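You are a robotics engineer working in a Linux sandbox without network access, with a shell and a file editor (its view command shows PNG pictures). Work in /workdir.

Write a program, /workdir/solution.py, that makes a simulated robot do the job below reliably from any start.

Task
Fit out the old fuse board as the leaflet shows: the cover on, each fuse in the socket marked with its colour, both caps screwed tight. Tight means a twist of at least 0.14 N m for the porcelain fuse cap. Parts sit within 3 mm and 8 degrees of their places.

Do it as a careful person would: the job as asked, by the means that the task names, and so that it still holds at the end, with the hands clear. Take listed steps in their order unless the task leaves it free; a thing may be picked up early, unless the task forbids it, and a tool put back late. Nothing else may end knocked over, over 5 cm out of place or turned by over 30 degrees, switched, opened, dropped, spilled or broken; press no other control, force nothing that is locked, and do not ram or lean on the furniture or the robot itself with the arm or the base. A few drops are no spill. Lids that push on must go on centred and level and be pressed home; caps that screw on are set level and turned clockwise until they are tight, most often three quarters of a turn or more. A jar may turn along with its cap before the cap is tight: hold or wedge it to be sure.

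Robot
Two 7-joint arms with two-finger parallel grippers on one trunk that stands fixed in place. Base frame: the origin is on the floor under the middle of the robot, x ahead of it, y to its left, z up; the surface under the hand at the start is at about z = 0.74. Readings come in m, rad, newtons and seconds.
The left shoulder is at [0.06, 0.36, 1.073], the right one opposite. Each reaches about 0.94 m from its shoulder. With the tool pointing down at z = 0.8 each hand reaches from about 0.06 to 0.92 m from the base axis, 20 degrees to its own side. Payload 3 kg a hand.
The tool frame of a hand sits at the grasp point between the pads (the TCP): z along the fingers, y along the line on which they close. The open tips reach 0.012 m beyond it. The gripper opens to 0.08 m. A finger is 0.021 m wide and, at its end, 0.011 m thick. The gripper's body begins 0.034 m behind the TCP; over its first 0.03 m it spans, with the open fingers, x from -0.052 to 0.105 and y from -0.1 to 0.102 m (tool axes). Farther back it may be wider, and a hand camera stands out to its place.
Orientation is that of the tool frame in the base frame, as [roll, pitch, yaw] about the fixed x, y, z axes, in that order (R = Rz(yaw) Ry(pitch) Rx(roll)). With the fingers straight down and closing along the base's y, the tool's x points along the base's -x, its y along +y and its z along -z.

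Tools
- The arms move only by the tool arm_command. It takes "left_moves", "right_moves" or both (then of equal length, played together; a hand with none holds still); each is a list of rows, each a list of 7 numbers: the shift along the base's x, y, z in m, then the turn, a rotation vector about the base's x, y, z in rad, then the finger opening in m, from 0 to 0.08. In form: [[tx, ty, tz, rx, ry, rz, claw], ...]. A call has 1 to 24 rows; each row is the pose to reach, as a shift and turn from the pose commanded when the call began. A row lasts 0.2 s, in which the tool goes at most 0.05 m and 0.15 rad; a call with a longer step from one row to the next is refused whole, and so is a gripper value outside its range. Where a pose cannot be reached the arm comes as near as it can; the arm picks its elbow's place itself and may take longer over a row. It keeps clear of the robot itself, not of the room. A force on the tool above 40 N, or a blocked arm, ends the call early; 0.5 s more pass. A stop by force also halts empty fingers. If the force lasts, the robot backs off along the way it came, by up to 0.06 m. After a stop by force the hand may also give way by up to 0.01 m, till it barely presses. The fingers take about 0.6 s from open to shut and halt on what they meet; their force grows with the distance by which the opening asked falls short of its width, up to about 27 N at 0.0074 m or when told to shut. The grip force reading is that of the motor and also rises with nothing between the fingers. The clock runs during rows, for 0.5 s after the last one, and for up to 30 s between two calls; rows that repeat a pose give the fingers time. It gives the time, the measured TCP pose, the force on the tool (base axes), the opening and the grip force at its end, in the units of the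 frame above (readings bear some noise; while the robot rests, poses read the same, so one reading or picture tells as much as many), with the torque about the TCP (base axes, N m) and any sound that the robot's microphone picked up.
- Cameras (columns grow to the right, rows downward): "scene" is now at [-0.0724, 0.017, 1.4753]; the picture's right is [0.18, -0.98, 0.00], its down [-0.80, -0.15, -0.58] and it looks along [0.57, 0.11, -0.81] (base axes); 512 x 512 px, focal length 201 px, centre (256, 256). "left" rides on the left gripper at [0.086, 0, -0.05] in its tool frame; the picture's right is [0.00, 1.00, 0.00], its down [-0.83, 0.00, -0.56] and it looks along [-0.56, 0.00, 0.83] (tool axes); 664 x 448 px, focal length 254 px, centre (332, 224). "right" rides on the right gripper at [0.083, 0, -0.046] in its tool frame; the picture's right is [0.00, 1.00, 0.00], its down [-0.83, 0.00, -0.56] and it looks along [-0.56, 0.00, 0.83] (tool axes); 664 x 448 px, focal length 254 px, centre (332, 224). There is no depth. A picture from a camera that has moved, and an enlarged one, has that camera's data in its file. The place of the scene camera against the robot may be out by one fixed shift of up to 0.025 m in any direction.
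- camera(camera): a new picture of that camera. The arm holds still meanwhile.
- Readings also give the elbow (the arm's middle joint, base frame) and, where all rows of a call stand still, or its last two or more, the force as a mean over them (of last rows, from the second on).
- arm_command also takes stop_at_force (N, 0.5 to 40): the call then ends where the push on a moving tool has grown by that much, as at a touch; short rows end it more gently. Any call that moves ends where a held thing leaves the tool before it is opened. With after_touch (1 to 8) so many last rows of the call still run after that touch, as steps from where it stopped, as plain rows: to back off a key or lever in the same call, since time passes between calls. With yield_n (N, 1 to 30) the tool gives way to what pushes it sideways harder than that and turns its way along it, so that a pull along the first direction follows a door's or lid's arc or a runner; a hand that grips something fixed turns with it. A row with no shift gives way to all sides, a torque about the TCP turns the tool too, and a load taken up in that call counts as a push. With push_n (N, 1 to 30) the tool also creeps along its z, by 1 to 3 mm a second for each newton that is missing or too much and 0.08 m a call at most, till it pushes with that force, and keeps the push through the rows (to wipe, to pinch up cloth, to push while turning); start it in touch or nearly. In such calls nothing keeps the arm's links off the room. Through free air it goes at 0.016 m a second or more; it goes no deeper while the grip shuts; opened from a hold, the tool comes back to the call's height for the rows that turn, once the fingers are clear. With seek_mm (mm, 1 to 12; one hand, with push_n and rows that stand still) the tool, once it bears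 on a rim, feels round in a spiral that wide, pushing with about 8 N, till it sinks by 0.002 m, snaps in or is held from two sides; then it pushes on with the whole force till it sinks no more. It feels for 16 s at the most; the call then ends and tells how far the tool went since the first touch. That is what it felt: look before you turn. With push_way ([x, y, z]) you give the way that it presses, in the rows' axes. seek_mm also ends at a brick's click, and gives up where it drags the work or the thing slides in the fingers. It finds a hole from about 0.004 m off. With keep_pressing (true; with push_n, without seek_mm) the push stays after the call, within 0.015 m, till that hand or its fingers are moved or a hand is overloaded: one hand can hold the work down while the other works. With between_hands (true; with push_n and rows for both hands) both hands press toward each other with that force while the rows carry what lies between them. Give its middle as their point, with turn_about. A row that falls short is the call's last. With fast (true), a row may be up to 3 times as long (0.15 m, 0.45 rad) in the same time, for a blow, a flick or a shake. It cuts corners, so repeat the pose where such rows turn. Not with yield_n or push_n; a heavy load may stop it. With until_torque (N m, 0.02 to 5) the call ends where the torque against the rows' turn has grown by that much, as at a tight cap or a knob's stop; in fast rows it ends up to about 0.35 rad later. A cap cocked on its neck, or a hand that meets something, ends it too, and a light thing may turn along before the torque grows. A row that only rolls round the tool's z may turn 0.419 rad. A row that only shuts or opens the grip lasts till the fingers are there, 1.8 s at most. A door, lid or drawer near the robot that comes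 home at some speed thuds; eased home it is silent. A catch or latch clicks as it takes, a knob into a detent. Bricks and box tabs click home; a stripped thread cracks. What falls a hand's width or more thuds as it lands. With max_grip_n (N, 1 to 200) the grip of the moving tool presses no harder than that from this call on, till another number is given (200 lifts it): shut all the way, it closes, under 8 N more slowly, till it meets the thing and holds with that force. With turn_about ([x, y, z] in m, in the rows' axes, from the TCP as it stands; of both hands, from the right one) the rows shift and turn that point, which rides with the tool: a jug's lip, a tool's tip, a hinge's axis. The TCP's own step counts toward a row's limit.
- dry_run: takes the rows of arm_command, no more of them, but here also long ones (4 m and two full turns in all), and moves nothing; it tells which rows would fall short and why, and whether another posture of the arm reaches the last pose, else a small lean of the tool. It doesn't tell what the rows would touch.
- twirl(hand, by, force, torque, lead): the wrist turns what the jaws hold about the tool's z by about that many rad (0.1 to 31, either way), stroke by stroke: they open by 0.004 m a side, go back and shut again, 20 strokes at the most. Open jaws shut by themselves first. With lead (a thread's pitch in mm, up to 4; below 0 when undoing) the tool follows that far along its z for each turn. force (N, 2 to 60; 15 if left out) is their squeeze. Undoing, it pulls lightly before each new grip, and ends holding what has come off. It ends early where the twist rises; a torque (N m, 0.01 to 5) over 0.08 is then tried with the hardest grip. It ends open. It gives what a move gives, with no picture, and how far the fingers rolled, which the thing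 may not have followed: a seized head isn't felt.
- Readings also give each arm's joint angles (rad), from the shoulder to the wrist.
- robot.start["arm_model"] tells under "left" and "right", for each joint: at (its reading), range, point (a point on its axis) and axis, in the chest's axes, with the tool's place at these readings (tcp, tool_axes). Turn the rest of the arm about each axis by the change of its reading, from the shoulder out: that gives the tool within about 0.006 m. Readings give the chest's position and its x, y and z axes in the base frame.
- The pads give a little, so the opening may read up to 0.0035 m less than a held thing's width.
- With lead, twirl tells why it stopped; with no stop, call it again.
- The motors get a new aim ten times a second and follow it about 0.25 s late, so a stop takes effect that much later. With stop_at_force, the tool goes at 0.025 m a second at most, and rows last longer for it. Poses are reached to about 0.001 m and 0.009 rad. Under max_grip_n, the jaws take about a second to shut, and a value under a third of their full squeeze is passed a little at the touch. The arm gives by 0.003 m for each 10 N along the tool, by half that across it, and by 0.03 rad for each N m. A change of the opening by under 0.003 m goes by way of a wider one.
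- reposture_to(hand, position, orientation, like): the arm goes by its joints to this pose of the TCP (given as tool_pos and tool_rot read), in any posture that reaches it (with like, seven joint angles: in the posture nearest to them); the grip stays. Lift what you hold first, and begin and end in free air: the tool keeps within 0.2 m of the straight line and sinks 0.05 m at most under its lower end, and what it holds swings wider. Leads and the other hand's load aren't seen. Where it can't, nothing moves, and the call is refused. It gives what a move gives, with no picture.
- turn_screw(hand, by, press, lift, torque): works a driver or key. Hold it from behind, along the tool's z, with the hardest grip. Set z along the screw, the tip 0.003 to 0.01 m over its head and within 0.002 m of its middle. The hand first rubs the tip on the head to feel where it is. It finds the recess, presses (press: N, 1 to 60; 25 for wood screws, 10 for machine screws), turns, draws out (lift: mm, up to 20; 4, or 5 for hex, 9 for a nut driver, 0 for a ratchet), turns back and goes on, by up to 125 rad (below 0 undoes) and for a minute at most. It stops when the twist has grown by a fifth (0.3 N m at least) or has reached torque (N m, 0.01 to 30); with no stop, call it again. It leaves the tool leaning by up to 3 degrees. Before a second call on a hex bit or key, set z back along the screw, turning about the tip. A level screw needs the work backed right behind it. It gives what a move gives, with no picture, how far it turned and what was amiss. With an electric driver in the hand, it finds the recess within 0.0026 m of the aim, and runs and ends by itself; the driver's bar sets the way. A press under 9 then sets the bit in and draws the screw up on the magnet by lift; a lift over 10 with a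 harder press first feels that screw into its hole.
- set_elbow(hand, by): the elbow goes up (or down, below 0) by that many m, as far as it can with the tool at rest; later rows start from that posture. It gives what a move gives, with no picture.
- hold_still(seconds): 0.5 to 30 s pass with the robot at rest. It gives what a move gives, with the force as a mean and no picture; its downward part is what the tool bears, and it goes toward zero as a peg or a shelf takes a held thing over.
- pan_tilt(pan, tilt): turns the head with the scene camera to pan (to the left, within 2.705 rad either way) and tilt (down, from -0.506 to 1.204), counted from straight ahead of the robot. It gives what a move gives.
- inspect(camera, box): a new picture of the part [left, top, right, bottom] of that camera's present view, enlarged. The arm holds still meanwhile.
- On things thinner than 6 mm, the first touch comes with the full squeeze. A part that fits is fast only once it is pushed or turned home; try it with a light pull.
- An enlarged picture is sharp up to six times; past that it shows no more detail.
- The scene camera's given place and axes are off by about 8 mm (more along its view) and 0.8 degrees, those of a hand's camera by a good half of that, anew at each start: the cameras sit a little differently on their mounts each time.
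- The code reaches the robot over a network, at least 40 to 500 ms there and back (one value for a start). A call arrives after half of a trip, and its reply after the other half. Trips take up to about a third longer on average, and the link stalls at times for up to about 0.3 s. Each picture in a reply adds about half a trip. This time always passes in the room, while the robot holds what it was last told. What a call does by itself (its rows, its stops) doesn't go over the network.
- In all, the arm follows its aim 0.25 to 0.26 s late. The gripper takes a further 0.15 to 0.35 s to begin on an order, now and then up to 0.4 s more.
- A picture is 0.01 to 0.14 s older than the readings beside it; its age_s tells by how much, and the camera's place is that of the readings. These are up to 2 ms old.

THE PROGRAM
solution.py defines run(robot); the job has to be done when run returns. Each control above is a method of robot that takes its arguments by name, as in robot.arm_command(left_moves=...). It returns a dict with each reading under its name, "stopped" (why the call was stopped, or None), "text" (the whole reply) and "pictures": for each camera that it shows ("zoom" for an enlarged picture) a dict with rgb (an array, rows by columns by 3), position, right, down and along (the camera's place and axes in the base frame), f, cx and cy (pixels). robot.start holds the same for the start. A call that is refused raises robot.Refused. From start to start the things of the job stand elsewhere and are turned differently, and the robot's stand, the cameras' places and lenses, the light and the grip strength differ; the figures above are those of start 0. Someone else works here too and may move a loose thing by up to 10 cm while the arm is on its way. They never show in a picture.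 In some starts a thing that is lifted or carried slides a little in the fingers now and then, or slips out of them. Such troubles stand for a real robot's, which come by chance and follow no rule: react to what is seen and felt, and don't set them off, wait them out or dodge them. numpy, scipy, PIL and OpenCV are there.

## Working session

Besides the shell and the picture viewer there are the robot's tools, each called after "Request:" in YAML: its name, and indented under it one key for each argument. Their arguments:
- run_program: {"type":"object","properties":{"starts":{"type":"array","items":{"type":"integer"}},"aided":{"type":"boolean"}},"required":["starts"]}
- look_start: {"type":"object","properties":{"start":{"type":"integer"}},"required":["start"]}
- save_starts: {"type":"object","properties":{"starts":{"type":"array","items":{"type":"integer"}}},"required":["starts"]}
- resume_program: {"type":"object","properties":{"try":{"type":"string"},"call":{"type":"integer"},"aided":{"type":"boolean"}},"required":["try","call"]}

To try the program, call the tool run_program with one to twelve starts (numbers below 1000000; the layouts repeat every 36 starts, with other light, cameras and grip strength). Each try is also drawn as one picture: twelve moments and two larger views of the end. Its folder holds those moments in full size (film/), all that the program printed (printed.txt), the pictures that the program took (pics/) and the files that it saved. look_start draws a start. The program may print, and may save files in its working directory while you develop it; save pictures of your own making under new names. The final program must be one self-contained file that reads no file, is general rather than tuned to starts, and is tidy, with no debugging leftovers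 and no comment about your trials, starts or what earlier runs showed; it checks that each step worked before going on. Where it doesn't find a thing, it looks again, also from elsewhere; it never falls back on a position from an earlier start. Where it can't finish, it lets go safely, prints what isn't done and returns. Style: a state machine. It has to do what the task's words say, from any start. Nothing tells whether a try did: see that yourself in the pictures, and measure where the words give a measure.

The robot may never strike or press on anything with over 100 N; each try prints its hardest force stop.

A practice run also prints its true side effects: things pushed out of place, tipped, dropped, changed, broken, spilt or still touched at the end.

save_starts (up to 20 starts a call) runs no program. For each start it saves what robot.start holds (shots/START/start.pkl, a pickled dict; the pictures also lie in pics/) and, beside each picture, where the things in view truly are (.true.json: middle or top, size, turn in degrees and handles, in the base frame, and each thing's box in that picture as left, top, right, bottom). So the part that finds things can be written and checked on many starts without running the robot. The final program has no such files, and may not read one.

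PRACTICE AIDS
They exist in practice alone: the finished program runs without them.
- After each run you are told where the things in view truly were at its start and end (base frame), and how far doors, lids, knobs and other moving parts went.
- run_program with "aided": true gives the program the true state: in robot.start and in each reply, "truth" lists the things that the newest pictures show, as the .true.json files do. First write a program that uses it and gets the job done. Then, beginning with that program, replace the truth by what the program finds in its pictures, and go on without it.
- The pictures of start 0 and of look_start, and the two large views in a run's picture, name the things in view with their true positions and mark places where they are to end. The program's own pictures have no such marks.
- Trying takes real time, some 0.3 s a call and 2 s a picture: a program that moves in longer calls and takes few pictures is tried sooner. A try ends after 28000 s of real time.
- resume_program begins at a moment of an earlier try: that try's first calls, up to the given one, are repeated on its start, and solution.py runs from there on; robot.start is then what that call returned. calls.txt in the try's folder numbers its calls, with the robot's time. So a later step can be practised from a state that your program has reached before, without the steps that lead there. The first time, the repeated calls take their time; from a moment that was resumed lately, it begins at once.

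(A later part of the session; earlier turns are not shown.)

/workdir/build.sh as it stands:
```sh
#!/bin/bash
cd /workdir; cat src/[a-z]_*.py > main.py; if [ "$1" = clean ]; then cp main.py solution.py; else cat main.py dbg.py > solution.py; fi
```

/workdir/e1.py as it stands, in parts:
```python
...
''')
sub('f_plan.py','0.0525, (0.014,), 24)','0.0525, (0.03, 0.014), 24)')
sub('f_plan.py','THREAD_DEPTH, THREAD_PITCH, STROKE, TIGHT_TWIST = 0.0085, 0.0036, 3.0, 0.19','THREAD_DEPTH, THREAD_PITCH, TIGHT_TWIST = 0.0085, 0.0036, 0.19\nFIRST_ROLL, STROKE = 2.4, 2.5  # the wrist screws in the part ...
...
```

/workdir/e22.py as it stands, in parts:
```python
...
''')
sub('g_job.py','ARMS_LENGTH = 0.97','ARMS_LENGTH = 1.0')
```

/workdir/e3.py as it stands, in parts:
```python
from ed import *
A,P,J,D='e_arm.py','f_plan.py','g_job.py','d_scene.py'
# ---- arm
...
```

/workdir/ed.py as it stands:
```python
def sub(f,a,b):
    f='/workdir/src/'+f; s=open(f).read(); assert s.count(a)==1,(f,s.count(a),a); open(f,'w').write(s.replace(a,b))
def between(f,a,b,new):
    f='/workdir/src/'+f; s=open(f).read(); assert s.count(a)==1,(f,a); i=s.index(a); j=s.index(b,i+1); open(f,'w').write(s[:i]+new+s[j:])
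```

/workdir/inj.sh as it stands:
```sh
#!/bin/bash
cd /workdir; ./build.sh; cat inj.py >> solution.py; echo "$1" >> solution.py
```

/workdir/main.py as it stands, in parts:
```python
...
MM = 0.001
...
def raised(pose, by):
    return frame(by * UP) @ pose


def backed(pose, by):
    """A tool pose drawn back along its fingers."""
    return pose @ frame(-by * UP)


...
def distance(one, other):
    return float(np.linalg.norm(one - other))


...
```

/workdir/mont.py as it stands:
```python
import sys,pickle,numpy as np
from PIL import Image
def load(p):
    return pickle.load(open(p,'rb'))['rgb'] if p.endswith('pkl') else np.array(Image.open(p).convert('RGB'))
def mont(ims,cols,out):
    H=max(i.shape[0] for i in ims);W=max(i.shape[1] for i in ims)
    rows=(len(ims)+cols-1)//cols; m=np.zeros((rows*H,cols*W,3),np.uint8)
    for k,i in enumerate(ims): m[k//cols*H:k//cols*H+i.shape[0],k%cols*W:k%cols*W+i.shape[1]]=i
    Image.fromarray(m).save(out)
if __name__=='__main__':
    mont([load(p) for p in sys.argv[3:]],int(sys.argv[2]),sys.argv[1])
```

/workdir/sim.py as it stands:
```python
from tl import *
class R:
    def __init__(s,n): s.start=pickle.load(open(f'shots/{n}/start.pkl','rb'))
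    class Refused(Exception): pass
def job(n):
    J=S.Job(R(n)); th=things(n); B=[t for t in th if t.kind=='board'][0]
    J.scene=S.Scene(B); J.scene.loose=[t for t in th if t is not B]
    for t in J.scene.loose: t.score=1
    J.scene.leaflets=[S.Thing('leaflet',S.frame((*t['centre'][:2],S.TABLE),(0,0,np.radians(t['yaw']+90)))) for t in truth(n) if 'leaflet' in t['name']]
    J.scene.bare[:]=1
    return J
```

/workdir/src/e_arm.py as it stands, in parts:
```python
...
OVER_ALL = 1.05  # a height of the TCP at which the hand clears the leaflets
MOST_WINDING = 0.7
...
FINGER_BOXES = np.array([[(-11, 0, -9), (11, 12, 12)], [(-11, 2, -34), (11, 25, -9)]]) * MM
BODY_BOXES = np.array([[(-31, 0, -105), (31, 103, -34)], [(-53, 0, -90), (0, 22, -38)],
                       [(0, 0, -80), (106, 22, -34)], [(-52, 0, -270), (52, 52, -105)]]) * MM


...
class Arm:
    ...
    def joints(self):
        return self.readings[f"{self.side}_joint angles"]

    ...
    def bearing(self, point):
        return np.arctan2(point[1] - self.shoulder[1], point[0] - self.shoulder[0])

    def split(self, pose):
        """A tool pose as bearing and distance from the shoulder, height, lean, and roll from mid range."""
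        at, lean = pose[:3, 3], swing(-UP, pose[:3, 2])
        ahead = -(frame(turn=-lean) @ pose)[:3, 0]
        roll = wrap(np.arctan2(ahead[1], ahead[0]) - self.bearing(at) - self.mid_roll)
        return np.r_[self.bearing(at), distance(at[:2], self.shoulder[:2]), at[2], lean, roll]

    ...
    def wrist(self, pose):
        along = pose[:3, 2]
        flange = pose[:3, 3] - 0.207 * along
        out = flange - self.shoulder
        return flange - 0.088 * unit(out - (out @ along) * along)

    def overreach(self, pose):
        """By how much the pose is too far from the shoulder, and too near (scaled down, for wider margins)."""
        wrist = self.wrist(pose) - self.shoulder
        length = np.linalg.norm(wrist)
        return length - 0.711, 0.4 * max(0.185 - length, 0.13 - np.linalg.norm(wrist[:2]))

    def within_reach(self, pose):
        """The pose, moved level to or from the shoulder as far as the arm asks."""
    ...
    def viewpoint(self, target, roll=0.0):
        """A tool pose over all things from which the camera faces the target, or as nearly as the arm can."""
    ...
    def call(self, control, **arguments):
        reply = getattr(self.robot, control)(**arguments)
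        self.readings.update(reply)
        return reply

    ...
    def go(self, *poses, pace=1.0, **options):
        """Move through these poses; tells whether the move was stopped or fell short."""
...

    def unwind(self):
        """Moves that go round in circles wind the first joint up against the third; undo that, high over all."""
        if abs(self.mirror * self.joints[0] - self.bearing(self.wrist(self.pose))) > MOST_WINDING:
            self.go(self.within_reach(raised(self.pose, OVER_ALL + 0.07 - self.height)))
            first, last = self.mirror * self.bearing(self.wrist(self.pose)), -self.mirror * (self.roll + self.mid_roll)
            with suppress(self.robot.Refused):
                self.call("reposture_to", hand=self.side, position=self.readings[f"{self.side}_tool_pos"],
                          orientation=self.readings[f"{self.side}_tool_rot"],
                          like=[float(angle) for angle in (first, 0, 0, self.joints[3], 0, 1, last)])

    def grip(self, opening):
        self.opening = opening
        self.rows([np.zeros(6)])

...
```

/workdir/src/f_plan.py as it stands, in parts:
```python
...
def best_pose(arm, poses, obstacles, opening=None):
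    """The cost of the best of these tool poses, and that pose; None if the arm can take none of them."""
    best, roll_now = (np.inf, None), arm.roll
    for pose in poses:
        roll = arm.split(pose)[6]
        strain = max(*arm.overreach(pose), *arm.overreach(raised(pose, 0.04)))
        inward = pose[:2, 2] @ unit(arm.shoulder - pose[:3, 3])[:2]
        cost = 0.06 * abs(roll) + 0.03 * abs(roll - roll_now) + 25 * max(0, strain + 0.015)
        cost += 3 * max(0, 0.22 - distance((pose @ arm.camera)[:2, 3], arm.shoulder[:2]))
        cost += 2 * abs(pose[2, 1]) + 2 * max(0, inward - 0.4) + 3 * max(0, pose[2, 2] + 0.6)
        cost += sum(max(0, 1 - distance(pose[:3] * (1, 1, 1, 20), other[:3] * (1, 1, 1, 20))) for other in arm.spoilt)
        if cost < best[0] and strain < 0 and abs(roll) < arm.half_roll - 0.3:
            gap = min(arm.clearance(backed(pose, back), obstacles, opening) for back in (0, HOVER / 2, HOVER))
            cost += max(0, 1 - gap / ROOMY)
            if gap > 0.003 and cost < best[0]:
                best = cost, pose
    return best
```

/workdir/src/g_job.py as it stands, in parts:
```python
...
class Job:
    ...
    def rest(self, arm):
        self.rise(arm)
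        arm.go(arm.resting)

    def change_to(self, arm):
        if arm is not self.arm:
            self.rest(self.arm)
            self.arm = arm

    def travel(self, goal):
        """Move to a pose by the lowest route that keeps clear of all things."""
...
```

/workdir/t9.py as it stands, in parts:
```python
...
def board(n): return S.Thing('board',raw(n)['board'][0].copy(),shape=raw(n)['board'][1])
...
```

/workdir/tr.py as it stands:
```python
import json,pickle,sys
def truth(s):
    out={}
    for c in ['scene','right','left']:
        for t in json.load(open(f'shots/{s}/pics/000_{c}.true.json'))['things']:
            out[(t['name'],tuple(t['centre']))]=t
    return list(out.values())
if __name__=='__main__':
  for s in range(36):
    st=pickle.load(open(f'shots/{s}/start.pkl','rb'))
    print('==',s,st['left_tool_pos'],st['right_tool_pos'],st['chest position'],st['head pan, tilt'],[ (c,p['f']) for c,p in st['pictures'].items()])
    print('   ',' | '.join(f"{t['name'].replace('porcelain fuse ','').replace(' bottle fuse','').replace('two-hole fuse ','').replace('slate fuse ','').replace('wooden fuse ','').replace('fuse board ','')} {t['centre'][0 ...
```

```bash
cd /workdir && cat > e24.py <<'E'
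from ed import *
sub('e_arm.py','''BODY_BOXES = np.array([[(-31, 0, -105), (31, 103, -34)], [(-53, 0, -90), (0, 22, -38)],
                       [(0, 0, -80), (106, 22, -34)], [(-52, 0, -270), (52, 52, -105)]]) * MM''',
'''BODY_BOXES = np.array([[(-31, 0, -105), (31, 103, -34)], [(-53, 0, -90), (0, 22, -38)],
                       [(0, 0, -80), (106, 22, -34)], [(-52, 0, -270), (52, 52, -105)],
                       [(-80, 0, -145), (0, 82, -105)]]) * MM''')
sub('e_arm.py','''        length = np.linalg.norm(wrist)
        return length - 0.711, 0.4 * max(0.185 - length, 0.13 - np.linalg.norm(wrist[:2]))''',
'''        length = np.linalg.norm(wrist)
        by_other_arm = 0.29 - distance(backed(pose, 0.1)[:2, 3], self.shoulder[:2] * (1, -1))
        return max(length - 0.711, by_other_arm), 0.4 * max(0.185 - length, 0.13 - np.linalg.norm(wrist[:2]))''')
between('e_arm.py','    def unwind(self):','    def grip(self, opening):','''    def reposture(self, pose):
        """Go by the joints to high over this pose, and end with the elbow straight up."""
        pose = self.within_reach(raised(pose, OVER_ALL + 0.07 - pose[2, 3]))
        first, last = self.bearing(self.wrist(pose)), -self.split(pose)[6] - self.mid_roll
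        with suppress(self.robot.Refused):
            self.call("reposture_to", hand=self.side, position=pose[:3, 3].tolist(),
                      orientation=Rotation.from_matrix(pose[:3, :3]).as_euler("xyz").tolist(),
                      like=[float(self.mirror * first), 0, 0, self.joints[3], 0, 1, float(self.mirror * last)])

    def unwind(self):
        """Moves that go round in circles wind the first joint up against the third; undo that."""
        if abs(self.mirror * self.joints[0] - self.bearing(self.wrist(self.pose))) > MOST_WINDING:
            self.go(self.within_reach(raised(self.pose, OVER_ALL + 0.07 - self.height)))
            self.reposture(self.pose)

''')
sub('g_job.py','''            self.rest(self.arm)
            self.arm = arm
''','''            self.rest(self.arm)
            self.arm = arm
            arm.reposture(arm.viewpoint(self.scene.board.at))
''')
sub('f_plan.py','''        cost += sum(max(0, 1 - distance(pose[:3] * (1, 1, 1, 20), other[:3] * (1, 1, 1, 20))) for other in arm.spoilt)
        if cost < best[0] and strain < 0 and abs(roll) < arm.half_roll - 0.3:''',
'''        failures = sum(max(0, 1 - np.linalg.norm((pose - other) * (1, 1, 1, 20))) for other in arm.spoilt)
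        cost += failures
        if cost < best[0] and strain < 0 and abs(roll) < arm.half_roll - 0.3 and failures < 1.2:''')
E
python3 e24.py && ./build.sh && cat w6.py && cat t18.py && cat devlib.py | head -60
```

```text
from tl import *
p=pickle.load(open('runs/041_start19/v036.pkl','rb')); T=p['tool'].copy(); T[:3,3]=(0.6484,-0.0384,0.7872)
print(T)
for name,th in (('red',S.Thing('red fuse',S.frame((0.595,-0.088,0.74)))),('board',S.Thing('board',p['board'][0],shape=p['board'][1])),('cap',S.Thing('cap',S.frame((0.631,0.034,0.74))))):
    L=S.apply(S.inverse(T),th.points); boxes=np.vstack([S.BODY_BOXES,S.FINGER_BOXES+(0,0.018,0)])
    g=[S.least_gap(T,boxes,q[None]) for q in th.points]; k=np.argmin(g); print(name,g[k]*1000,L[k]*1000, 'max local x',L[L[:,0].argmax()]*1000)
from t11 import *
rng=np.random.default_rng(int(sys.argv[1])); bad=0
for it in range(int(sys.argv[2])):
    n=rng.integers(36); J=job(n); bare(J,n); si=rng.integers(5); J.steps=list(S.STEPS[si:]); k=J.kind; J.grips=S.grips(k)
    for kk,lab in S.STEPS[:si]:
        J.scene.fitted[lab]=kk; J.scene.loose.remove([t for t in J.scene.loose if t.kind==kk][0])
    J.scene.reshape_board()
    own=[t for t in J.scene.loose if t.kind==k]
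    if not own: continue
    own=own[0]; J.scene.loose.remove(own)
    sti=rng.choice([1,2,3] if k=='cover' else [1,3] if k=='cap' else [1]); st=S.stances(k)[sti]
    for _ in range(100):
        at=own.at+(J.seat_pose[:3,3]-own.at)*rng.uniform(0,1)+rng.normal(0,0.04,3); at[2]=S.TABLE
        c=S.Thing(k,S.frame(at,(0,0,rng.uniform(0,6.3)))@st,1)
        loc=S.apply(S.inverse(J.scene.board.pose),c.middle); on=abs(loc[0])<0.095 and abs(loc[1])<0.06
        if on: c.pose=S.raised(c.pose,0.021)
        ob=J.scene.obstacles(); ob=ob[ob[:,2]>0.765] if on else ob
        gap=S.cKDTree(ob[:,:2]).query(c.points[:,:2])[0].min()
        if gap>0.004: break
    cost,o=seq(J,c); bad+=cost>50
    print(n,k,'stance',sti,'slab' if on else 'table','gap %.0f'%(gap*1000),np.round(at[:2],2),' ; '.join(o),flush=True)
print('bad',bad)
import numpy as np, pickle
from scipy.spatial.transform import Rotation as Rot
from PIL import Image
def pose(r,h): return np.array(r[h+'_tool_pos']), Rot.from_euler('xyz',r[h+'_tool_rot'])
def down(yaw,tilt=0): return Rot.from_euler('z',yaw)*Rot.from_rotvec([0,-tilt,0])*Rot.from_euler('xyz',[np.pi,0,np.pi])
class A:
    def __init__(s,robot):
        s.robot=robot; s.r=robot.start if "left_tool_pos" in robot.start else robot.hold_still(seconds=0.5); s.cmd={h:pose(s.r,h) for h in('left','right')}; s.g={h:0.08 for h in('left','right')}; s.n=0
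    def move(s,h,p,R=None,g=None,step=0.045,hold=0,**k):
        p0,R0=s.cmd[h]
        if R is None: R=R0
        if g is None: g=s.g[h]
        d=np.array(p)-p0; rv=(R*R0.inv()).as_rotvec()
        n=int(max(1,np.ceil(np.linalg.norm(d)/step),np.ceil(np.linalg.norm(rv)/0.14)))
        n=min(n,24-hold)
        rows=[list(d*(i+1)/n)+list(rv*(i+1)/n)+[g] for i in range(n)]
        rows+=[rows[-1]]*hold
        s.r=s.robot.arm_command(**{h+'_moves':rows},**k)
        s.g[h]=g
        s.cmd[h]=(np.array(p,float),R)
        if s.r['stopped'] or k.get('push_n'): s.cmd[h]=pose(s.r,h)
        return s.r
    def show(s,h,tag=''):
        r=s.r; p,R=pose(r,h)
        extra=[l for l in r['text'].split('\n') if not l.startswith(('left_','right_','chest','head','t:')) and 'joints allow' not in l]
        print(tag,'t',r['t'],p,'err',np.round((p-s.cmd[h][0])*1000,1),np.round((R*s.cmd[h][1].inv()).as_rotvec(),3),'F',r[h+'_ft_force'],'T',r[h+'_ft_torque'],'op',r[h+'_opening'],r[h+'_gripper_force'],extra and ' '.join(extra)[:260].replace('the commanded pose now lies on the row','').replace('the force on the tool changed by as much as was asked','FORCE'))
    def pic(s,h,name,pt=None,zoom=4,full=True):
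        out=None
        if full:
            r=s.robot.camera(camera=h); p=dict(r['pictures'][h]); p['reading']={k:v for k,v in r.items() if k not in('pictures',)}; save(p,name); s.last=p
        if pt is not None:
            p=s.last; v=np.array(pt)-p['position']; u=p['cx']+p['f']*v@p['right']/(v@p['along']); w=p['cy']+p['f']*v@p['down']/(v@p['along'])
            W,H=664/zoom,448/zoom; u=min(max(u,W/2),664-W/2); w=min(max(w,H/2),448-H/2)
            r=s.robot.inspect(camera=h,box=[int(u-W/2),int(w-H/2),int(u+W/2),int(w+H/2)]); p=dict(r['pictures']['zoom']); p['reading']={k:v for k,v in r.items() if k not in('pictures',)}; save(p,name+'z')
    def look(s,h,pt,yaw,tilt,dist):
        R=down(yaw,tilt); cam=np.array([0.085,0,-0.048]); al=np.array([-0.563,0,0.826])
        return s.move(h,np.array(pt)-R.apply(cam+al*dist),R,hold=2)
def save(p,name):
    pickle.dump(p,open(name+'.pkl','wb'))
def tru(r,name):
    return [t for t in r['truth'] if name in t['name']]
class B(A):
    def go(s,h,p,R=None,g=None,step=0.03,fine=0,**k):
        q,Q=pose(s.r,h)
        if R is None: R=s.cmd[h][1]
        if g is None: g=s.g[h]
        p=np.array(p,float)
        for i in range(1+(6 if fine else 0)):
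            q,Q=pose(s.r,h); e=p-q; w=(R*Q.inv()).as_rotvec()
            if i and np.linalg.norm(e[:2])<fine and abs(e[2])<0.001: break
            if i: e=e*0.7; w=w*(np.linalg.norm(w)>0.008)
            n=min(24,int(max(np.linalg.norm(e)/step,np.linalg.norm(w)/0.12))+1)
            s.r=s.robot.arm_command(**{h+'_moves':[list(map(float,np.r_[e*(j+1)/n,w*(j+1)/n,g])) for j in range(n)]},**k)
            if s.r['stopped']: break
        s.g[h]=g; s.cmd[h]=(p,R); return s.r
    def grip(s,h,g,n=1,**k):
        s.r=s.robot.arm_command(**{h+'_moves':[[0,0,0,0,0,0,g]]*n},**k); s.g[h]=g
    def rel(s,h,rows,**k):
        s.r=s.robot.arm_command(**{h+'_moves':[list(map(float,r))+[s.g[h]] for r in rows]},**k)
    def pic(s,h,name,pt=None,zoom=4,full=True):
```

```bash
cd /workdir && export OMP_NUM_THREADS=1 OPENBLAS_NUM_THREADS=1; python3 w6.py; cat t11.py; cat tl.py | head -30
```

```text
[[ 0.14  0.98  0.14  0.65]
 [ 0.72 -0.2   0.67 -0.04]
 [ 0.68  0.   -0.73  0.79]
 [ 0.    0.    0.    1.  ]]
red 5.2176323163757585 [-36.22 -42.94 -37.78] max local x [-36.22 -42.94 -37.78]
board 7.775602622377293 [-85.78  66.38 -99.79] max local x [-16.87 164.24  21.17]
cap 38.22371741975229 [ 24.23 -30.35  47.86] max local x [ 50.9  -32.57  66.5 ]
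from sim import *
import sys
from itertools import chain
def plan(J,c):
    J.target=c; picks=J.picks()
    return J.cheapest([p for p in picks if p.grip.fits]) or J.detour(picks)
def tilt(p): return np.sign(p[2,0])*np.arccos(-p[2,2])
def seq(J,c):
    out=[]
    for i in range(4):
        t0=time.time(); J.scene.settle(c); p=plan(J,c)
        if not p: out.append('NONE'); break
        out.append('%.1f%s w%.0f t%.2f r%.1f %.0fs'%(p.cost,p.arm.side[0],p.grip.width*1000,tilt(p.pick),p.arm.split(p.pick)[6],time.time()-t0))
        J.scene.loose.remove(c)
        if p.spot is None: return p.cost,out
        out[-1]+=' -> %.2f %s'%(p.spot[2,2],np.round(p.spot[:2,3],2))
        c=S.Thing(c.kind,p.spot,1)
        if -0.5<c.pose[2,2]<-0.1:
            st=S.stances(c.kind); c.pose=c.pose@S.inverse(st[2])@st[1]
    return 99,out
def bare(J,n):
    L=[l for l in J.scene.leaflets if S.distance(l.at,J.scene.board.at)<0.45]
    stand=[t for t in J.scene.loose if t.kind=='stand']
    if stand:
        a=np.round(S.rotvec(stand[0].pose)[2]/(np.pi/4))*np.pi/4; nrm=np.array([-np.sin(a),np.cos(a)]); nrm*=np.sign(nrm[0]); d=(S.GRID[...,:2]-stand[0].at[:2])@nrm; side=(S.GRID[...,:2]-stand[0].at[:2])@np.array([-nrm[1],nrm[0]])
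        J.scene.bare[:]=np.where((d>-0.1)&(d<0.5)&(side<0.15),1,-1)
if __name__=='__main__':
  for n in map(int,sys.argv[1:]) if sys.argv[1:] else range(36):
    J=job(n); bare(J,n); out=[]; loose=list(J.scene.loose)
    for k in ('cover','green fuse','red fuse','cap'):
        J.steps=[s for s in S.STEPS if s[0]==k]; J.grips=S.grips(k)
        for c in [t for t in loose if t.kind==k]:
            cost,o=seq(J,c)
            if cost>0.9 or len(o)>1: out.append(k+' '+' ; '.join(o))
    if out: print(n,' | '.join(out),flush=True)
import pickle,numpy as np,cv2,json,time
from scipy.spatial.transform import Rotation
import main as S
from tr import truth
from mont import mont
np.set_printoptions(precision=2,suppress=True,linewidth=200)
KIND={'slate fuse board':'board','two-hole fuse cover':'cover','red bottle fuse':'red fuse','green bottle fuse':'green fuse','porcelain fuse cap':'cap','wooden fuse stand':'stand'}
def toolpose(r,h): return S.frame(r[h+'_tool_pos'],Rotation.from_euler('xyz',r[h+'_tool_rot']).as_rotvec())
def startview(s,h):
    st=pickle.load(open(f'shots/{s}/start.pkl','rb'))
    return S.View(st['pictures'][h],toolpose(st,h),st[h+'_opening'],np.zeros(6))
def pklview(f,mount):
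    p=pickle.load(open(f,'rb')); r=p['reading']; h=p.get('hand','right')
    if h+'_tool_pos' in r: return S.View(p,toolpose(r,h),r[h+'_opening'],mount)
    v=S.View(p,np.eye(4),0.08,mount)
    cam=np.eye(4); cam[:3,:3]=np.array([[0,1,0],[-.8267,0,-.5625],[-.5625,0,.8267]]).T; cam[:3,3]=(0.0864,0,-0.05); v.tool=v.given@np.linalg.inv(cam); return v
def things(s):
    return [S.Thing(KIND[t['name']],S.frame((*t['centre'][:2],S.TABLE),(0,0,np.radians(t['yaw'])))) for t in truth(s) if t['name'] in KIND]
def overlay(v,ths,scale=2,crop=None,pad=25):
    im=cv2.resize(np.uint8(v.rgb),None,fx=scale,fy=scale,interpolation=cv2.INTER_CUBIC); allp=[]
    for th in ths:
        pts,n,seen,cl=v.edges(th,2); px=v.project(S.apply(th.pose,pts)); allp.append(px)
        for p,q,c in zip(px,seen,cl):
            good=c>0.5 and np.linalg.norm(p-q)<1.3
            cv2.circle(im,tuple(np.int32(((p+.5)*scale-.5)*16)),16,(0,255,255) if good else (255,0,255),-1,cv2.LINE_AA,4)
    if crop:
        a=np.vstack(allp); lo=np.maximum((a.min(0)-pad)*scale,0).astype(int); hi=((a.max(0)+pad)*scale).astype(int); im=im[lo[1]:hi[1],lo[0]:hi[0]]
    return im
def vload(f,mount=None):
    p=pickle.load(open(f,'rb')); g=p['given']
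```

```bash
cd /workdir && sed -n 288,300p runs/041_start19/log.txt | cut -c1-260; sed -n 326,338p runs/041_start19/log.txt | cut -c1-260; head -c 600 runs/041_start19/calls.txt; grep -n "stop_at_force" runs/041_start19/calls.txt | sed -n 20,30p | cut -c1-200
```

```text
327.3 PREPARE [('green fuse', 'green')]
   plan: cost 6.66 left pick [-0.561  0.701  0.76   0.74  -0.155  0.    -0.43 ] gripcost 2.38 spot None
327.3 APPROACH [('green fuse', 'green')]
      336.2 arm_command 9 rows  pos [0.6461, -0.0529, 0.8027] gap 0.0351 F [-0.5, 0.2, -0.2] Tz 0.01 W-0.2  
    v057 whole
      fit[refit] green fuse score 0.89 at [0.6616, 0.0256, 0.7493] moved [-0.1  1.6 -1.1] tilt 90.3
   loose: [('cap', [0.806, -0.351], 1.0), ('stand', [0.484, -0.019], 0.9), ('red fuse', [0.594, -0.09], 0.89), ('cap', [0.63, 0.034], 0.8), ('cap', [1.01, -0.535], 0.61), ('green fuse', [0.662, 0.026], 0.89)]
336.2 GRASP [('green fuse', 'green')]
      339.3 arm_command 1 rows  pos [0.6457, -0.0514, 0.8025] gap 0.0351 F [1.1, -0.6, -0.2] Tz 0.01 W-0.2  
      341.4 arm_command 2 rows {'stop_at_force': 4} pos [0.6494, -0.0367, 0.788] gap 0.0351 F [0.3, -0.2, 0.0] Tz -0.02 W-0.2 stopped in row 1 (left hand): the force on the tool changed by as much as was asked; the c 
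  !! Setback('the fingers did not get down')
341.4 RECOVER [('green fuse', 'green')]
      342.9 arm_command 1 rows  pos [0.649, -0.0371, 0.788] gap 0.0400 F [1.0, 0.3, 1.9] Tz 0.00 W-0.2  
366.3 PREPARE [('green fuse', 'green')]
   plan: cost 7.61 left pick [-0.561  0.701  0.76   0.738 -0.149  0.    -0.424] gripcost 2.38 spot None
366.3 APPROACH [('green fuse', 'green')]
      376.4 arm_command 9 rows  pos [0.6442, -0.0541, 0.8044] gap 0.0357 F [0.3, -0.4, 0.2] Tz 0.02 W-0.2  
    v064 whole
      fit[refit] green fuse score 0.88 at [0.662, 0.0255, 0.7491] moved [ 0.6  1.6 -1.5] tilt 90.2
   loose: [('cap', [0.807, -0.351], 1.0), ('red fuse', [0.594, -0.089], 0.89), ('stand', [0.484, -0.019], 0.85), ('cap', [0.63, 0.034], 0.78), ('cap', [1.01, -0.535], 0.61), ('green fuse', [0.662, 0.026], 0.88)]
376.4 GRASP [('green fuse', 'green')]
      379.0 arm_command 1 rows  pos [0.6466, -0.0525, 0.8028] gap 0.0357 F [-0.1, -0.3, 0.5] Tz -0.04 W-0.2  
      381.1 arm_command 2 rows {'stop_at_force': 4} pos [0.649, -0.0379, 0.788] gap 0.0357 F [-0.4, 0.2, 0.4] Tz -0.02 W-0.3 stopped in row 1 (left hand): the force on the tool changed by as much as was asked; the c 
  !! Setback('the fingers did not get down')
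381.1 RECOVER [('green fuse', 'green')]
      382.3 arm_command 1 rows  pos [0.6489, -0.0381, 0.7876] gap 0.0395 F [-0.4, 0.1, 2.7] Tz -0.04 W-0.3  
1 1.0 s arm_command
2 5.4 s arm_command
3 9.0 s arm_command
4 9.3 s camera
5 9.8 s inspect
6 12.6 s arm_command
7 12.9 s camera
8 13.4 s inspect
9 16.0 s arm_command
10 16.3 s camera
11 16.8 s inspect
12 29.5 s arm_command
13 29.8 s camera
14 32.8 s arm_command
15 33.1 s camera
16 36.6 s arm_command
17 36.9 s camera
18 39.9 s arm_command
19 42.9 s arm_command
20 43.2 s inspect
21 44.9 s arm_command
22 46.8 s arm_command
23 48.0 s arm_command
24 49.2 s arm_command
25 54.0 s arm_command
26 54.3 s camera
27 54.8 s inspect
28 56.9 s arm_command
29 58.7 s arm_command
30 60.5 s arm_command
31 62.3 s
```

```bash
cd /workdir && export OMP_NUM_THREADS=1 OPENBLAS_NUM_THREADS=1; (python3 t11.py $(seq 0 17) > a.out &  python3 t11.py $(seq 18 35) > b.out; wait); cat a.out b.out
```

```text
4 cap 1.4r w34 t0.50 r2.1 1s
5 cover 1.4r w54 t-0.30 r-0.1 0s
6 cap 1.5r w34 t0.50 r2.2 2s
7 cap 1.4r w34 t0.60 r2.4 1s
9 cover 2.0r w22 t-0.30 r-0.9 2s -> 1.00 [ 0.79 -0.36] ; 0.8r w54 t-0.00 r-1.6 1s
10 red fuse 1.2r w22 t-0.40 r2.1 2s
15 cover 2.1r w54 t-0.50 r-0.2 0s
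18 cover 3.2r w22 t0.80 r2.3 2s -> 1.00 [ 0.82 -0.21] ; 0.7r w54 t-0.00 r-1.0 1s
19 cover 2.3r w54 t-0.50 r0.4 1s
20 cover 2.7r w11 t-0.40 r-0.4 3s -> 1.00 [ 0.82 -0.21] ; 0.7r w54 t-0.00 r-1.0 1s | cap 1.1r w34 t-0.20 r-0.7 7s
21 cap 1.5r w34 t0.40 r2.1 1s
24 cover 1.0r w54 t-0.00 r-1.9 3s
25 cover 1.2r w54 t-0.00 r0.4 2s
27 cover 1.3r w54 t-0.30 r0.2 1s
28 cover 1.5r w54 t-0.20 r0.2 1s
29 cover 0.9r w54 t-0.00 r0.0 1s
30 cover 1.1r w54 t-0.00 r-0.5 1s
33 cover 0.9r w54 t-0.00 r-0.5 1s
34 cap 2.1r w34 t0.75 r2.1 1s
35 cover 1.0r w54 t-0.00 r-0.5 1s
```

```bash
cd /workdir && cat > e25.py <<'E'
from ed import *
sub('e_arm.py','[(-53, 0, -90), (0, 22, -38)]','[(-53, 0, -90), (0, 55, -38)]')
E
python3 e25.py && ./build.sh; export OMP_NUM_THREADS=1 OPENBLAS_NUM_THREADS=1; (python3 t11.py $(seq 0 17) > a.out &  python3 t11.py $(seq 18 35) > b.out; wait); cat a.out b.out; ./inj.sh 'DROP={"cover":0.3,"green fuse":0.3,"red fuse":0.3,"cap":0.4}; LIFT_SHARE=0.3; FLING=0.3'
```

```text
4 cap 1.4r w34 t0.50 r2.1 1s
5 cover 1.4r w54 t-0.30 r-0.1 0s
6 cap 1.5r w34 t0.50 r2.2 2s
7 cap 1.4r w34 t0.60 r2.4 1s
9 cover 2.0r w22 t-0.30 r-0.9 2s -> 1.00 [ 0.79 -0.36] ; 0.8r w54 t-0.00 r-1.6 1s
10 red fuse 1.2r w22 t-0.40 r2.1 2s
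15 cover 2.1r w54 t-0.50 r-0.2 0s
18 cover 3.2r w22 t0.80 r2.3 2s -> 1.00 [ 0.82 -0.21] ; 0.7r w54 t-0.00 r-1.0 2s
19 cover 2.3r w54 t-0.50 r0.4 1s
20 cover 2.7r w11 t-0.40 r-0.4 2s -> 1.00 [ 0.82 -0.21] ; 0.7r w54 t-0.00 r-1.0 1s | cap 1.1r w34 t-0.20 r-0.7 4s
21 cap 1.5r w34 t0.40 r2.3 1s
24 cover 1.0r w54 t-0.00 r-1.9 3s
25 cover 1.2r w54 t-0.00 r0.4 3s
27 cover 1.3r w54 t-0.30 r0.2 1s
28 cover 1.5r w54 t-0.20 r0.2 1s
29 cover 0.9r w54 t-0.00 r0.0 1s
30 cover 1.1r w54 t-0.00 r-0.5 1s
33 cover 0.9r w54 t-0.00 r-0.5 1s
34 cap 2.1r w34 t0.75 r2.1 1s
35 cover 1.0r w54 t-0.00 r-0.5 1s
```

Request:
run_program:
  starts: [26,19,33,20,0,10,34,18]
  aided: true

```text
start 26: the program ran to its end; ended at 262 s after 121 calls; force stops 1, the hardest at 40 N; side effects: none; picture: runs/043_start26/film.png
truly, at the start (base frame, m): slate fuse board middle [0.58, -0.064, 0.771], turned -41.0 degrees; two-hole fuse cover middle [0.71, -0.312, 0.758], turned -65.0 degrees; red bottle fuse middle [0.453, 0.157, 0.765], turned -97.0 degrees; green bottle fuse middle [0.35, 0.027, 0.765], turned -26.0 degrees; porcelain fuse cap middle [0.593, 0.087, 0.756], turned -134.0 degrees; porcelain fuse cap middle [0.653, -0.215, 0.756], turned 46.0 degrees; fuse board leaflet middle [0.847, 0.158, 0.873], turned -28.0 degrees; blue bottle fuse middle [0.414, 0.053, 0.771], turned 135.0 degrees; wooden fuse stand middle [0.414, 0.053, 0.753], turned -45.0 degrees
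truly, at the end (base frame, m): slate fuse board middle [0.58, -0.064, 0.771], turned -41.0 degrees; two-hole fuse cover middle [0.59, -0.052, 0.779], turned -40.0 degrees; red bottle fuse middle [0.453, 0.157, 0.765], turned -97.0 degrees; green bottle fuse middle [0.504, 0.049, 0.751], turned -160.0 degrees; porcelain fuse cap middle [0.593, 0.087, 0.756], turned -134.0 degrees; porcelain fuse cap middle [0.653, -0.215, 0.756], turned 46.0 degrees; blue bottle fuse middle [0.414, 0.053, 0.771], turned 135.0 degrees; wooden fuse stand middle [0.414, 0.053, 0.753], turned -45.0 degrees
Setback in carry: the arm did not get to its pose
Setback in drag: there is no way to take the green fuse where it is
Setback in drag: there is no way to take the green fuse where it is
Setback in drag: there is no way to take the green fuse where it is
Not done: green fuse (green socket), red fuse (red socket), cap (green socket), cap (red socket)

start 19: the program ran to its end; ended at 653 s after 323 calls; force stops 0; side effects: none; picture: runs/043_start19/film.png
truly, at the start (base frame, m): slate fuse board middle [0.732, -0.153, 0.771], turned -165.0 degrees; two-hole fuse cover middle [0.891, -0.26, 0.758], turned 71.0 degrees; red bottle fuse middle [0.595, -0.088, 0.765], turned 102.0 degrees; green bottle fuse middle [0.648, -0.025, 0.765], turned -42.0 degrees; porcelain fuse cap middle [0.631, 0.034, 0.756], turned 35.0 degrees; porcelain fuse cap middle [0.808, -0.35, 0.756], turned -49.0 degrees; blue bottle fuse middle [0.484, -0.018, 0.771], turned 135.0 degrees; wooden fuse stand middle [0.484, -0.018, 0.753], turned -45.0 degrees; fuse board leaflet middle [0.919, 0.079, 0.873], turned -60.0 degrees
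truly, at the end (base frame, m): slate fuse board middle [0.732, -0.154, 0.771], turned -165.0 degrees; two-hole fuse cover middle [0.735, -0.169, 0.779], turned 15.0 degrees; red bottle fuse middle [0.706, -0.177, 0.794], turned 41.0 degrees; green bottle fuse middle [0.766, -0.162, 0.794], turned -70.0 degrees; porcelain fuse cap middle [0.706, -0.177, 0.809], turned -87.0 degrees; porcelain fuse cap middle [0.766, -0.161, 0.809], turned -152.0 degrees; blue bottle fuse middle [0.484, -0.018, 0.771], turned 135.0 degrees; fuse board leaflet middle [0.919, 0.079, 0.873], turned -60.0 degrees; wooden fuse stand middle [0.484, -0.018, 0.753], turned -45.0 degrees
Setback in carry: the cap is not in the fingers
Setback in carry: the arm did not get to its pose
The board is fitted out.

start 33: the program ran to its end; ended at 509 s after 295 calls; force stops 0; side effects: none; picture: runs/043_start33/film.png
truly, at the start (base frame, m): slate fuse board middle [0.735, -0.128, 0.771], turned 148.0 degrees; two-hole fuse cover middle [0.847, -0.302, 0.758], turned -158.0 degrees; red bottle fuse middle [0.659, 0.066, 0.765], turned -10.0 degrees; green bottle fuse middle [0.411, 0.119, 0.765], turned -69.0 degrees; porcelain fuse cap middle [0.622, 0.125, 0.756], turned 29.0 degrees; porcelain fuse cap middle [0.791, 0.018, 0.756], turned 100.0 degrees; blue bottle fuse middle [0.52, 0.018, 0.771], turned 135.0 degrees; wooden fuse stand middle [0.52, 0.018, 0.753], turned -45.0 degrees
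truly, at the end (base frame, m): slate fuse board middle [0.735, -0.129, 0.771], turned 148.0 degrees; two-hole fuse cover middle [0.726, -0.142, 0.779], turned 148.0 degrees; red bottle fuse middle [0.701, -0.126, 0.794], turned -102.0 degrees; green bottle fuse middle [0.753, -0.159, 0.794], turned -72.0 degrees; porcelain fuse cap middle [0.701, -0.126, 0.809], turned 106.0 degrees; porcelain fuse cap middle [0.753, -0.159, 0.809], turned -32.0 degrees; blue bottle fuse middle [0.52, 0.018, 0.771], turned 135.0 degrees; wooden fuse stand middle [0.52, 0.018, 0.753], turned -45.0 degrees; fuse board leaflet middle [1.0, 0.012, 0.873], turned -46.0 degrees
Setback in carry: the green fuse is not in the fingers
Setback in carry: the cap is not in the fingers
The board is fitted out.

start 20: the program ran to its end; ended at 569 s after 283 calls; force stops 0; side effects: none; picture: runs/043_start20/film.png
truly, at the start (base frame, m): slate fuse board middle [0.652, -0.024, 0.771], turned 161.0 degrees; two-hole fuse cover middle [0.9, -0.115, 0.758], turned 134.0 degrees; red bottle fuse middle [0.404, 0.038, 0.765], turned 153.0 degrees; green bottle fuse middle [0.519, 0.319, 0.765], turned -67.0 degrees; porcelain fuse cap middle [0.509, 0.07, 0.756], turned -131.0 degrees; porcelain fuse cap middle [0.726, 0.115, 0.756], turned -95.0 degrees; fuse board leaflet middle [0.774, 0.284, 0.873], turned -49.0 degrees; blue bottle fuse middle [0.414, 0.124, 0.771], turned 135.0 degrees; wooden fuse stand middle [0.414, 0.124, 0.753], turned -45.0 degrees
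truly, at the end (base frame, m): slate fuse board middle [0.65, -0.025, 0.771], turned 161.0 degrees; two-hole fuse cover middle [0.644, -0.039, 0.779], turned 161.0 degrees; red bottle fuse middle [0.615, -0.03, 0.794], turned 111.0 degrees; green bottle fuse middle [0.674, -0.05, 0.794], turned -57.0 degrees; porcelain fuse cap middle [0.615, -0.03, 0.809], turned 158.0 degrees; porcelain fuse cap middle [0.674, -0.05, 0.809], turned -36.0 degrees; blue bottle fuse middle [0.414, 0.124, 0.771], turned 135.0 degrees; wooden fuse stand middle [0.414, 0.124, 0.753], turned -45.0 degrees; fuse board leaflet middle [0.774, 0.284, 0.873], turned -49.0 degrees
The board is fitted out.

start 0: the program ran to its end; ended at 498 s after 281 calls; force stops 0; side effects: none; picture: runs/043_start0/film.png
truly, at the start (base frame, m): slate fuse board middle [0.603, -0.035, 0.771], turned 59.0 degrees; two-hole fuse cover middle [0.843, -0.325, 0.758], turned 37.0 degrees; red bottle fuse middle [0.588, 0.13, 0.765], turned 88.0 degrees; green bottle fuse middle [0.695, -0.154, 0.765], turned 7.0 degrees; porcelain fuse cap middle [0.659, 0.245, 0.756], turned -138.0 degrees; porcelain fuse cap middle [0.741, -0.119, 0.756], turned -88.0 degrees; blue bottle fuse middle [0.449, 0.088, 0.771], turned 135.0 degrees; wooden fuse stand middle [0.449, 0.088, 0.753], turned -45.0 degrees
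truly, at the end (base frame, m): slate fuse board middle [0.603, -0.034, 0.771], turned 59.0 degrees; two-hole fuse cover middle [0.588, -0.026, 0.779], turned 59.0 degrees; red bottle fuse middle [0.605, 0.001, 0.794], turned 57.0 degrees; green bottle fuse middle [0.573, -0.052, 0.794], turned 38.0 degrees; porcelain fuse cap middle [0.605, 0.001, 0.809], turned -12.0 degrees; porcelain fuse cap middle [0.573, -0.052, 0.809], turned 96.0 degrees; blue bottle fuse middle [0.449, 0.088, 0.771], turned 135.0 degrees; wooden fuse stand middle [0.449, 0.088, 0.753], turned -45.0 degrees; fuse board leaflet middle [0.926, 0.12, 0.873], turned -48.0 degrees
Setback in carry: the arm did not get to its pose
The board is fitted out.

start 10: the program ran to its end; ended at 847 s after 427 calls; force stops 0; side effects: none; picture: runs/043_start10/film.png
truly, at the start (base frame, m): slate fuse board middle [0.443, -0.633, 0.771], turned -94.0 degrees; two-hole fuse cover middle [0.298, -0.548, 0.758], turned -117.0 degrees; red bottle fuse middle [0.246, -0.344, 0.765], turned -145.0 degrees; green bottle fuse middle [0.336, -0.394, 0.765], turned 75.0 degrees; porcelain fuse cap middle [0.42, -0.27, 0.756], turned 71.0 degrees; porcelain fuse cap middle [0.439, -0.482, 0.756], turned 85.0 degrees; blue bottle fuse middle [0.33, -0.205, 0.771], turned 90.0 degrees; wooden fuse stand middle [0.33, -0.205, 0.753], turned -90.0 degrees; fuse board leaflet middle [0.725, -0.437, 0.873], turned -103.0 degrees
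truly, at the end (base frame, m): slate fuse board middle [0.443, -0.633, 0.771], turned -94.0 degrees; two-hole fuse cover middle [0.458, -0.634, 0.779], turned -94.0 degrees; red bottle fuse middle [0.246, -0.344, 0.765], turned -145.0 degrees; green bottle fuse middle [0.461, -0.606, 0.801], turned 58.0 degrees; porcelain fuse cap middle [0.42, -0.27, 0.756], turned 71.0 degrees; porcelain fuse cap middle [0.439, -0.482, 0.756], turned 85.0 degrees; fuse board leaflet middle [0.725, -0.437, 0.873], turned -103.0 degrees
Setback in carry: the cover is not in the fingers
Setback in approach: the cover is not where it was seen
Setback in carry: the arm did not get to its pose
Setback in check: the green fuse is not in its place
Setback in check: the green fuse is not in its place
Setback in check: the green fuse is not in its place
Setback in check: the green fuse is not in its place
Setback in check: the green fuse is not in its place
Setback in check: the green fuse is not in its place
Setback in check: the green fuse is not in its place
Setback in check: the green fuse is not in its place
Setback in check: the green fuse is not in its place
Setback in check: the green fuse is not in its place
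Setback in check: the green fuse is not in its place
Setback in check: the green fuse is not in its place
Not done: green fuse (green socket), red fuse (red socket), cap (green socket), cap (red socket)

start 34: the program ran to its end; ended at 504 s after 236 calls; force stops 0; side effects: none; picture: runs/043_start34/film.png
truly, at the start (base frame, m): slate fuse board middle [0.672, -0.093, 0.771], turned 40.0 degrees; two-hole fuse cover middle [0.817, -0.286, 0.758], turned 55.0 degrees; red bottle fuse middle [0.363, 0.081, 0.765], turned 7.0 degrees; green bottle fuse middle [0.556, 0.003, 0.765], turned -68.0 degrees; porcelain fuse cap middle [0.593, -0.225, 0.756], turned 24.0 degrees; porcelain fuse cap middle [0.91, -0.151, 0.756], turned 16.0 degrees; blue bottle fuse middle [0.449, 0.018, 0.771], turned 135.0 degrees; wooden fuse stand middle [0.449, 0.018, 0.753], turned -45.0 degrees; fuse board leaflet middle [0.879, 0.147, 0.873], turned -48.0 degrees
truly, at the end (base frame, m): slate fuse board middle [0.672, -0.093, 0.771], turned 40.0 degrees; two-hole fuse cover middle [0.662, -0.081, 0.779], turned 39.0 degrees; red bottle fuse middle [0.685, -0.061, 0.794], turned 121.0 degrees; green bottle fuse middle [0.638, -0.101, 0.794], turned -133.0 degrees; porcelain fuse cap middle [0.593, -0.225, 0.756], turned 24.0 degrees; porcelain fuse cap middle [0.904, -0.121, 0.757], turned 31.0 degrees; fuse board leaflet middle [0.879, 0.147, 0.873], turned -48.0 degrees; blue bottle fuse middle [0.449, 0.018, 0.771], turned 135.0 degrees; wooden fuse stand middle [0.449, 0.018, 0.753], turned -45.0 degrees
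Setback in carry: the arm did not get to its pose
Setback in grasp: the fingers did not get down
Setback in carry: the cap is not in the fingers
Setback in drag: there is no way to take the cap where it is
Setback in drag: there is no way to take the cap where it is
Setback in drag: there is no way to take the cap where it is
Not done: cap (green socket), cap (red socket)

start 18: the program ran to its end; ended at 1546 s after 812 calls; force stops 0; side effects: none; picture: runs/043_start18/film.png
truly, at the start (base frame, m): slate fuse board middle [0.689, -0.07, 0.771], turned -44.0 degrees; two-hole fuse cover middle [0.929, -0.18, 0.758], turned 100.0 degrees; red bottle fuse middle [0.518, -0.06, 0.765], turned -13.0 degrees; green bottle fuse middle [0.823, -0.016, 0.765], turned 178.0 degrees; porcelain fuse cap middle [0.55, 0.113, 0.756], turned 174.0 degrees; porcelain fuse cap middle [0.591, 0.056, 0.756], turned -47.0 degrees; blue bottle fuse middle [0.484, 0.053, 0.771], turned 135.0 degrees; wooden fuse stand middle [0.484, 0.053, 0.753], turned -45.0 degrees; fuse board leaflet middle [0.818, 0.239, 0.873], turned -40.0 degrees
truly, at the end (base frame, m): slate fuse board middle [0.689, -0.07, 0.771], turned -44.0 degrees; two-hole fuse cover middle [0.701, -0.059, 0.779], turned -44.0 degrees; red bottle fuse middle [0.722, -0.08, 0.794], turned 16.0 degrees; green bottle fuse middle [0.678, -0.037, 0.794], turned 48.0 degrees; porcelain fuse cap middle [0.678, -0.037, 0.809], turned -134.0 degrees; porcelain fuse cap middle [0.506, 0.09, 0.761], turned -9.0 degrees; blue bottle fuse middle [0.484, 0.053, 0.771], turned 135.0 degrees; wooden fuse stand middle [0.484, 0.053, 0.753], turned -45.0 degrees
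Setback in carry: the arm did not get to its pose
Setback in search: the cap is nowhere to be seen
Setback in drag: there is no way to take the cap where it is
Setback in search: the cap is nowhere to be seen
Not done: cap (red socket)
```

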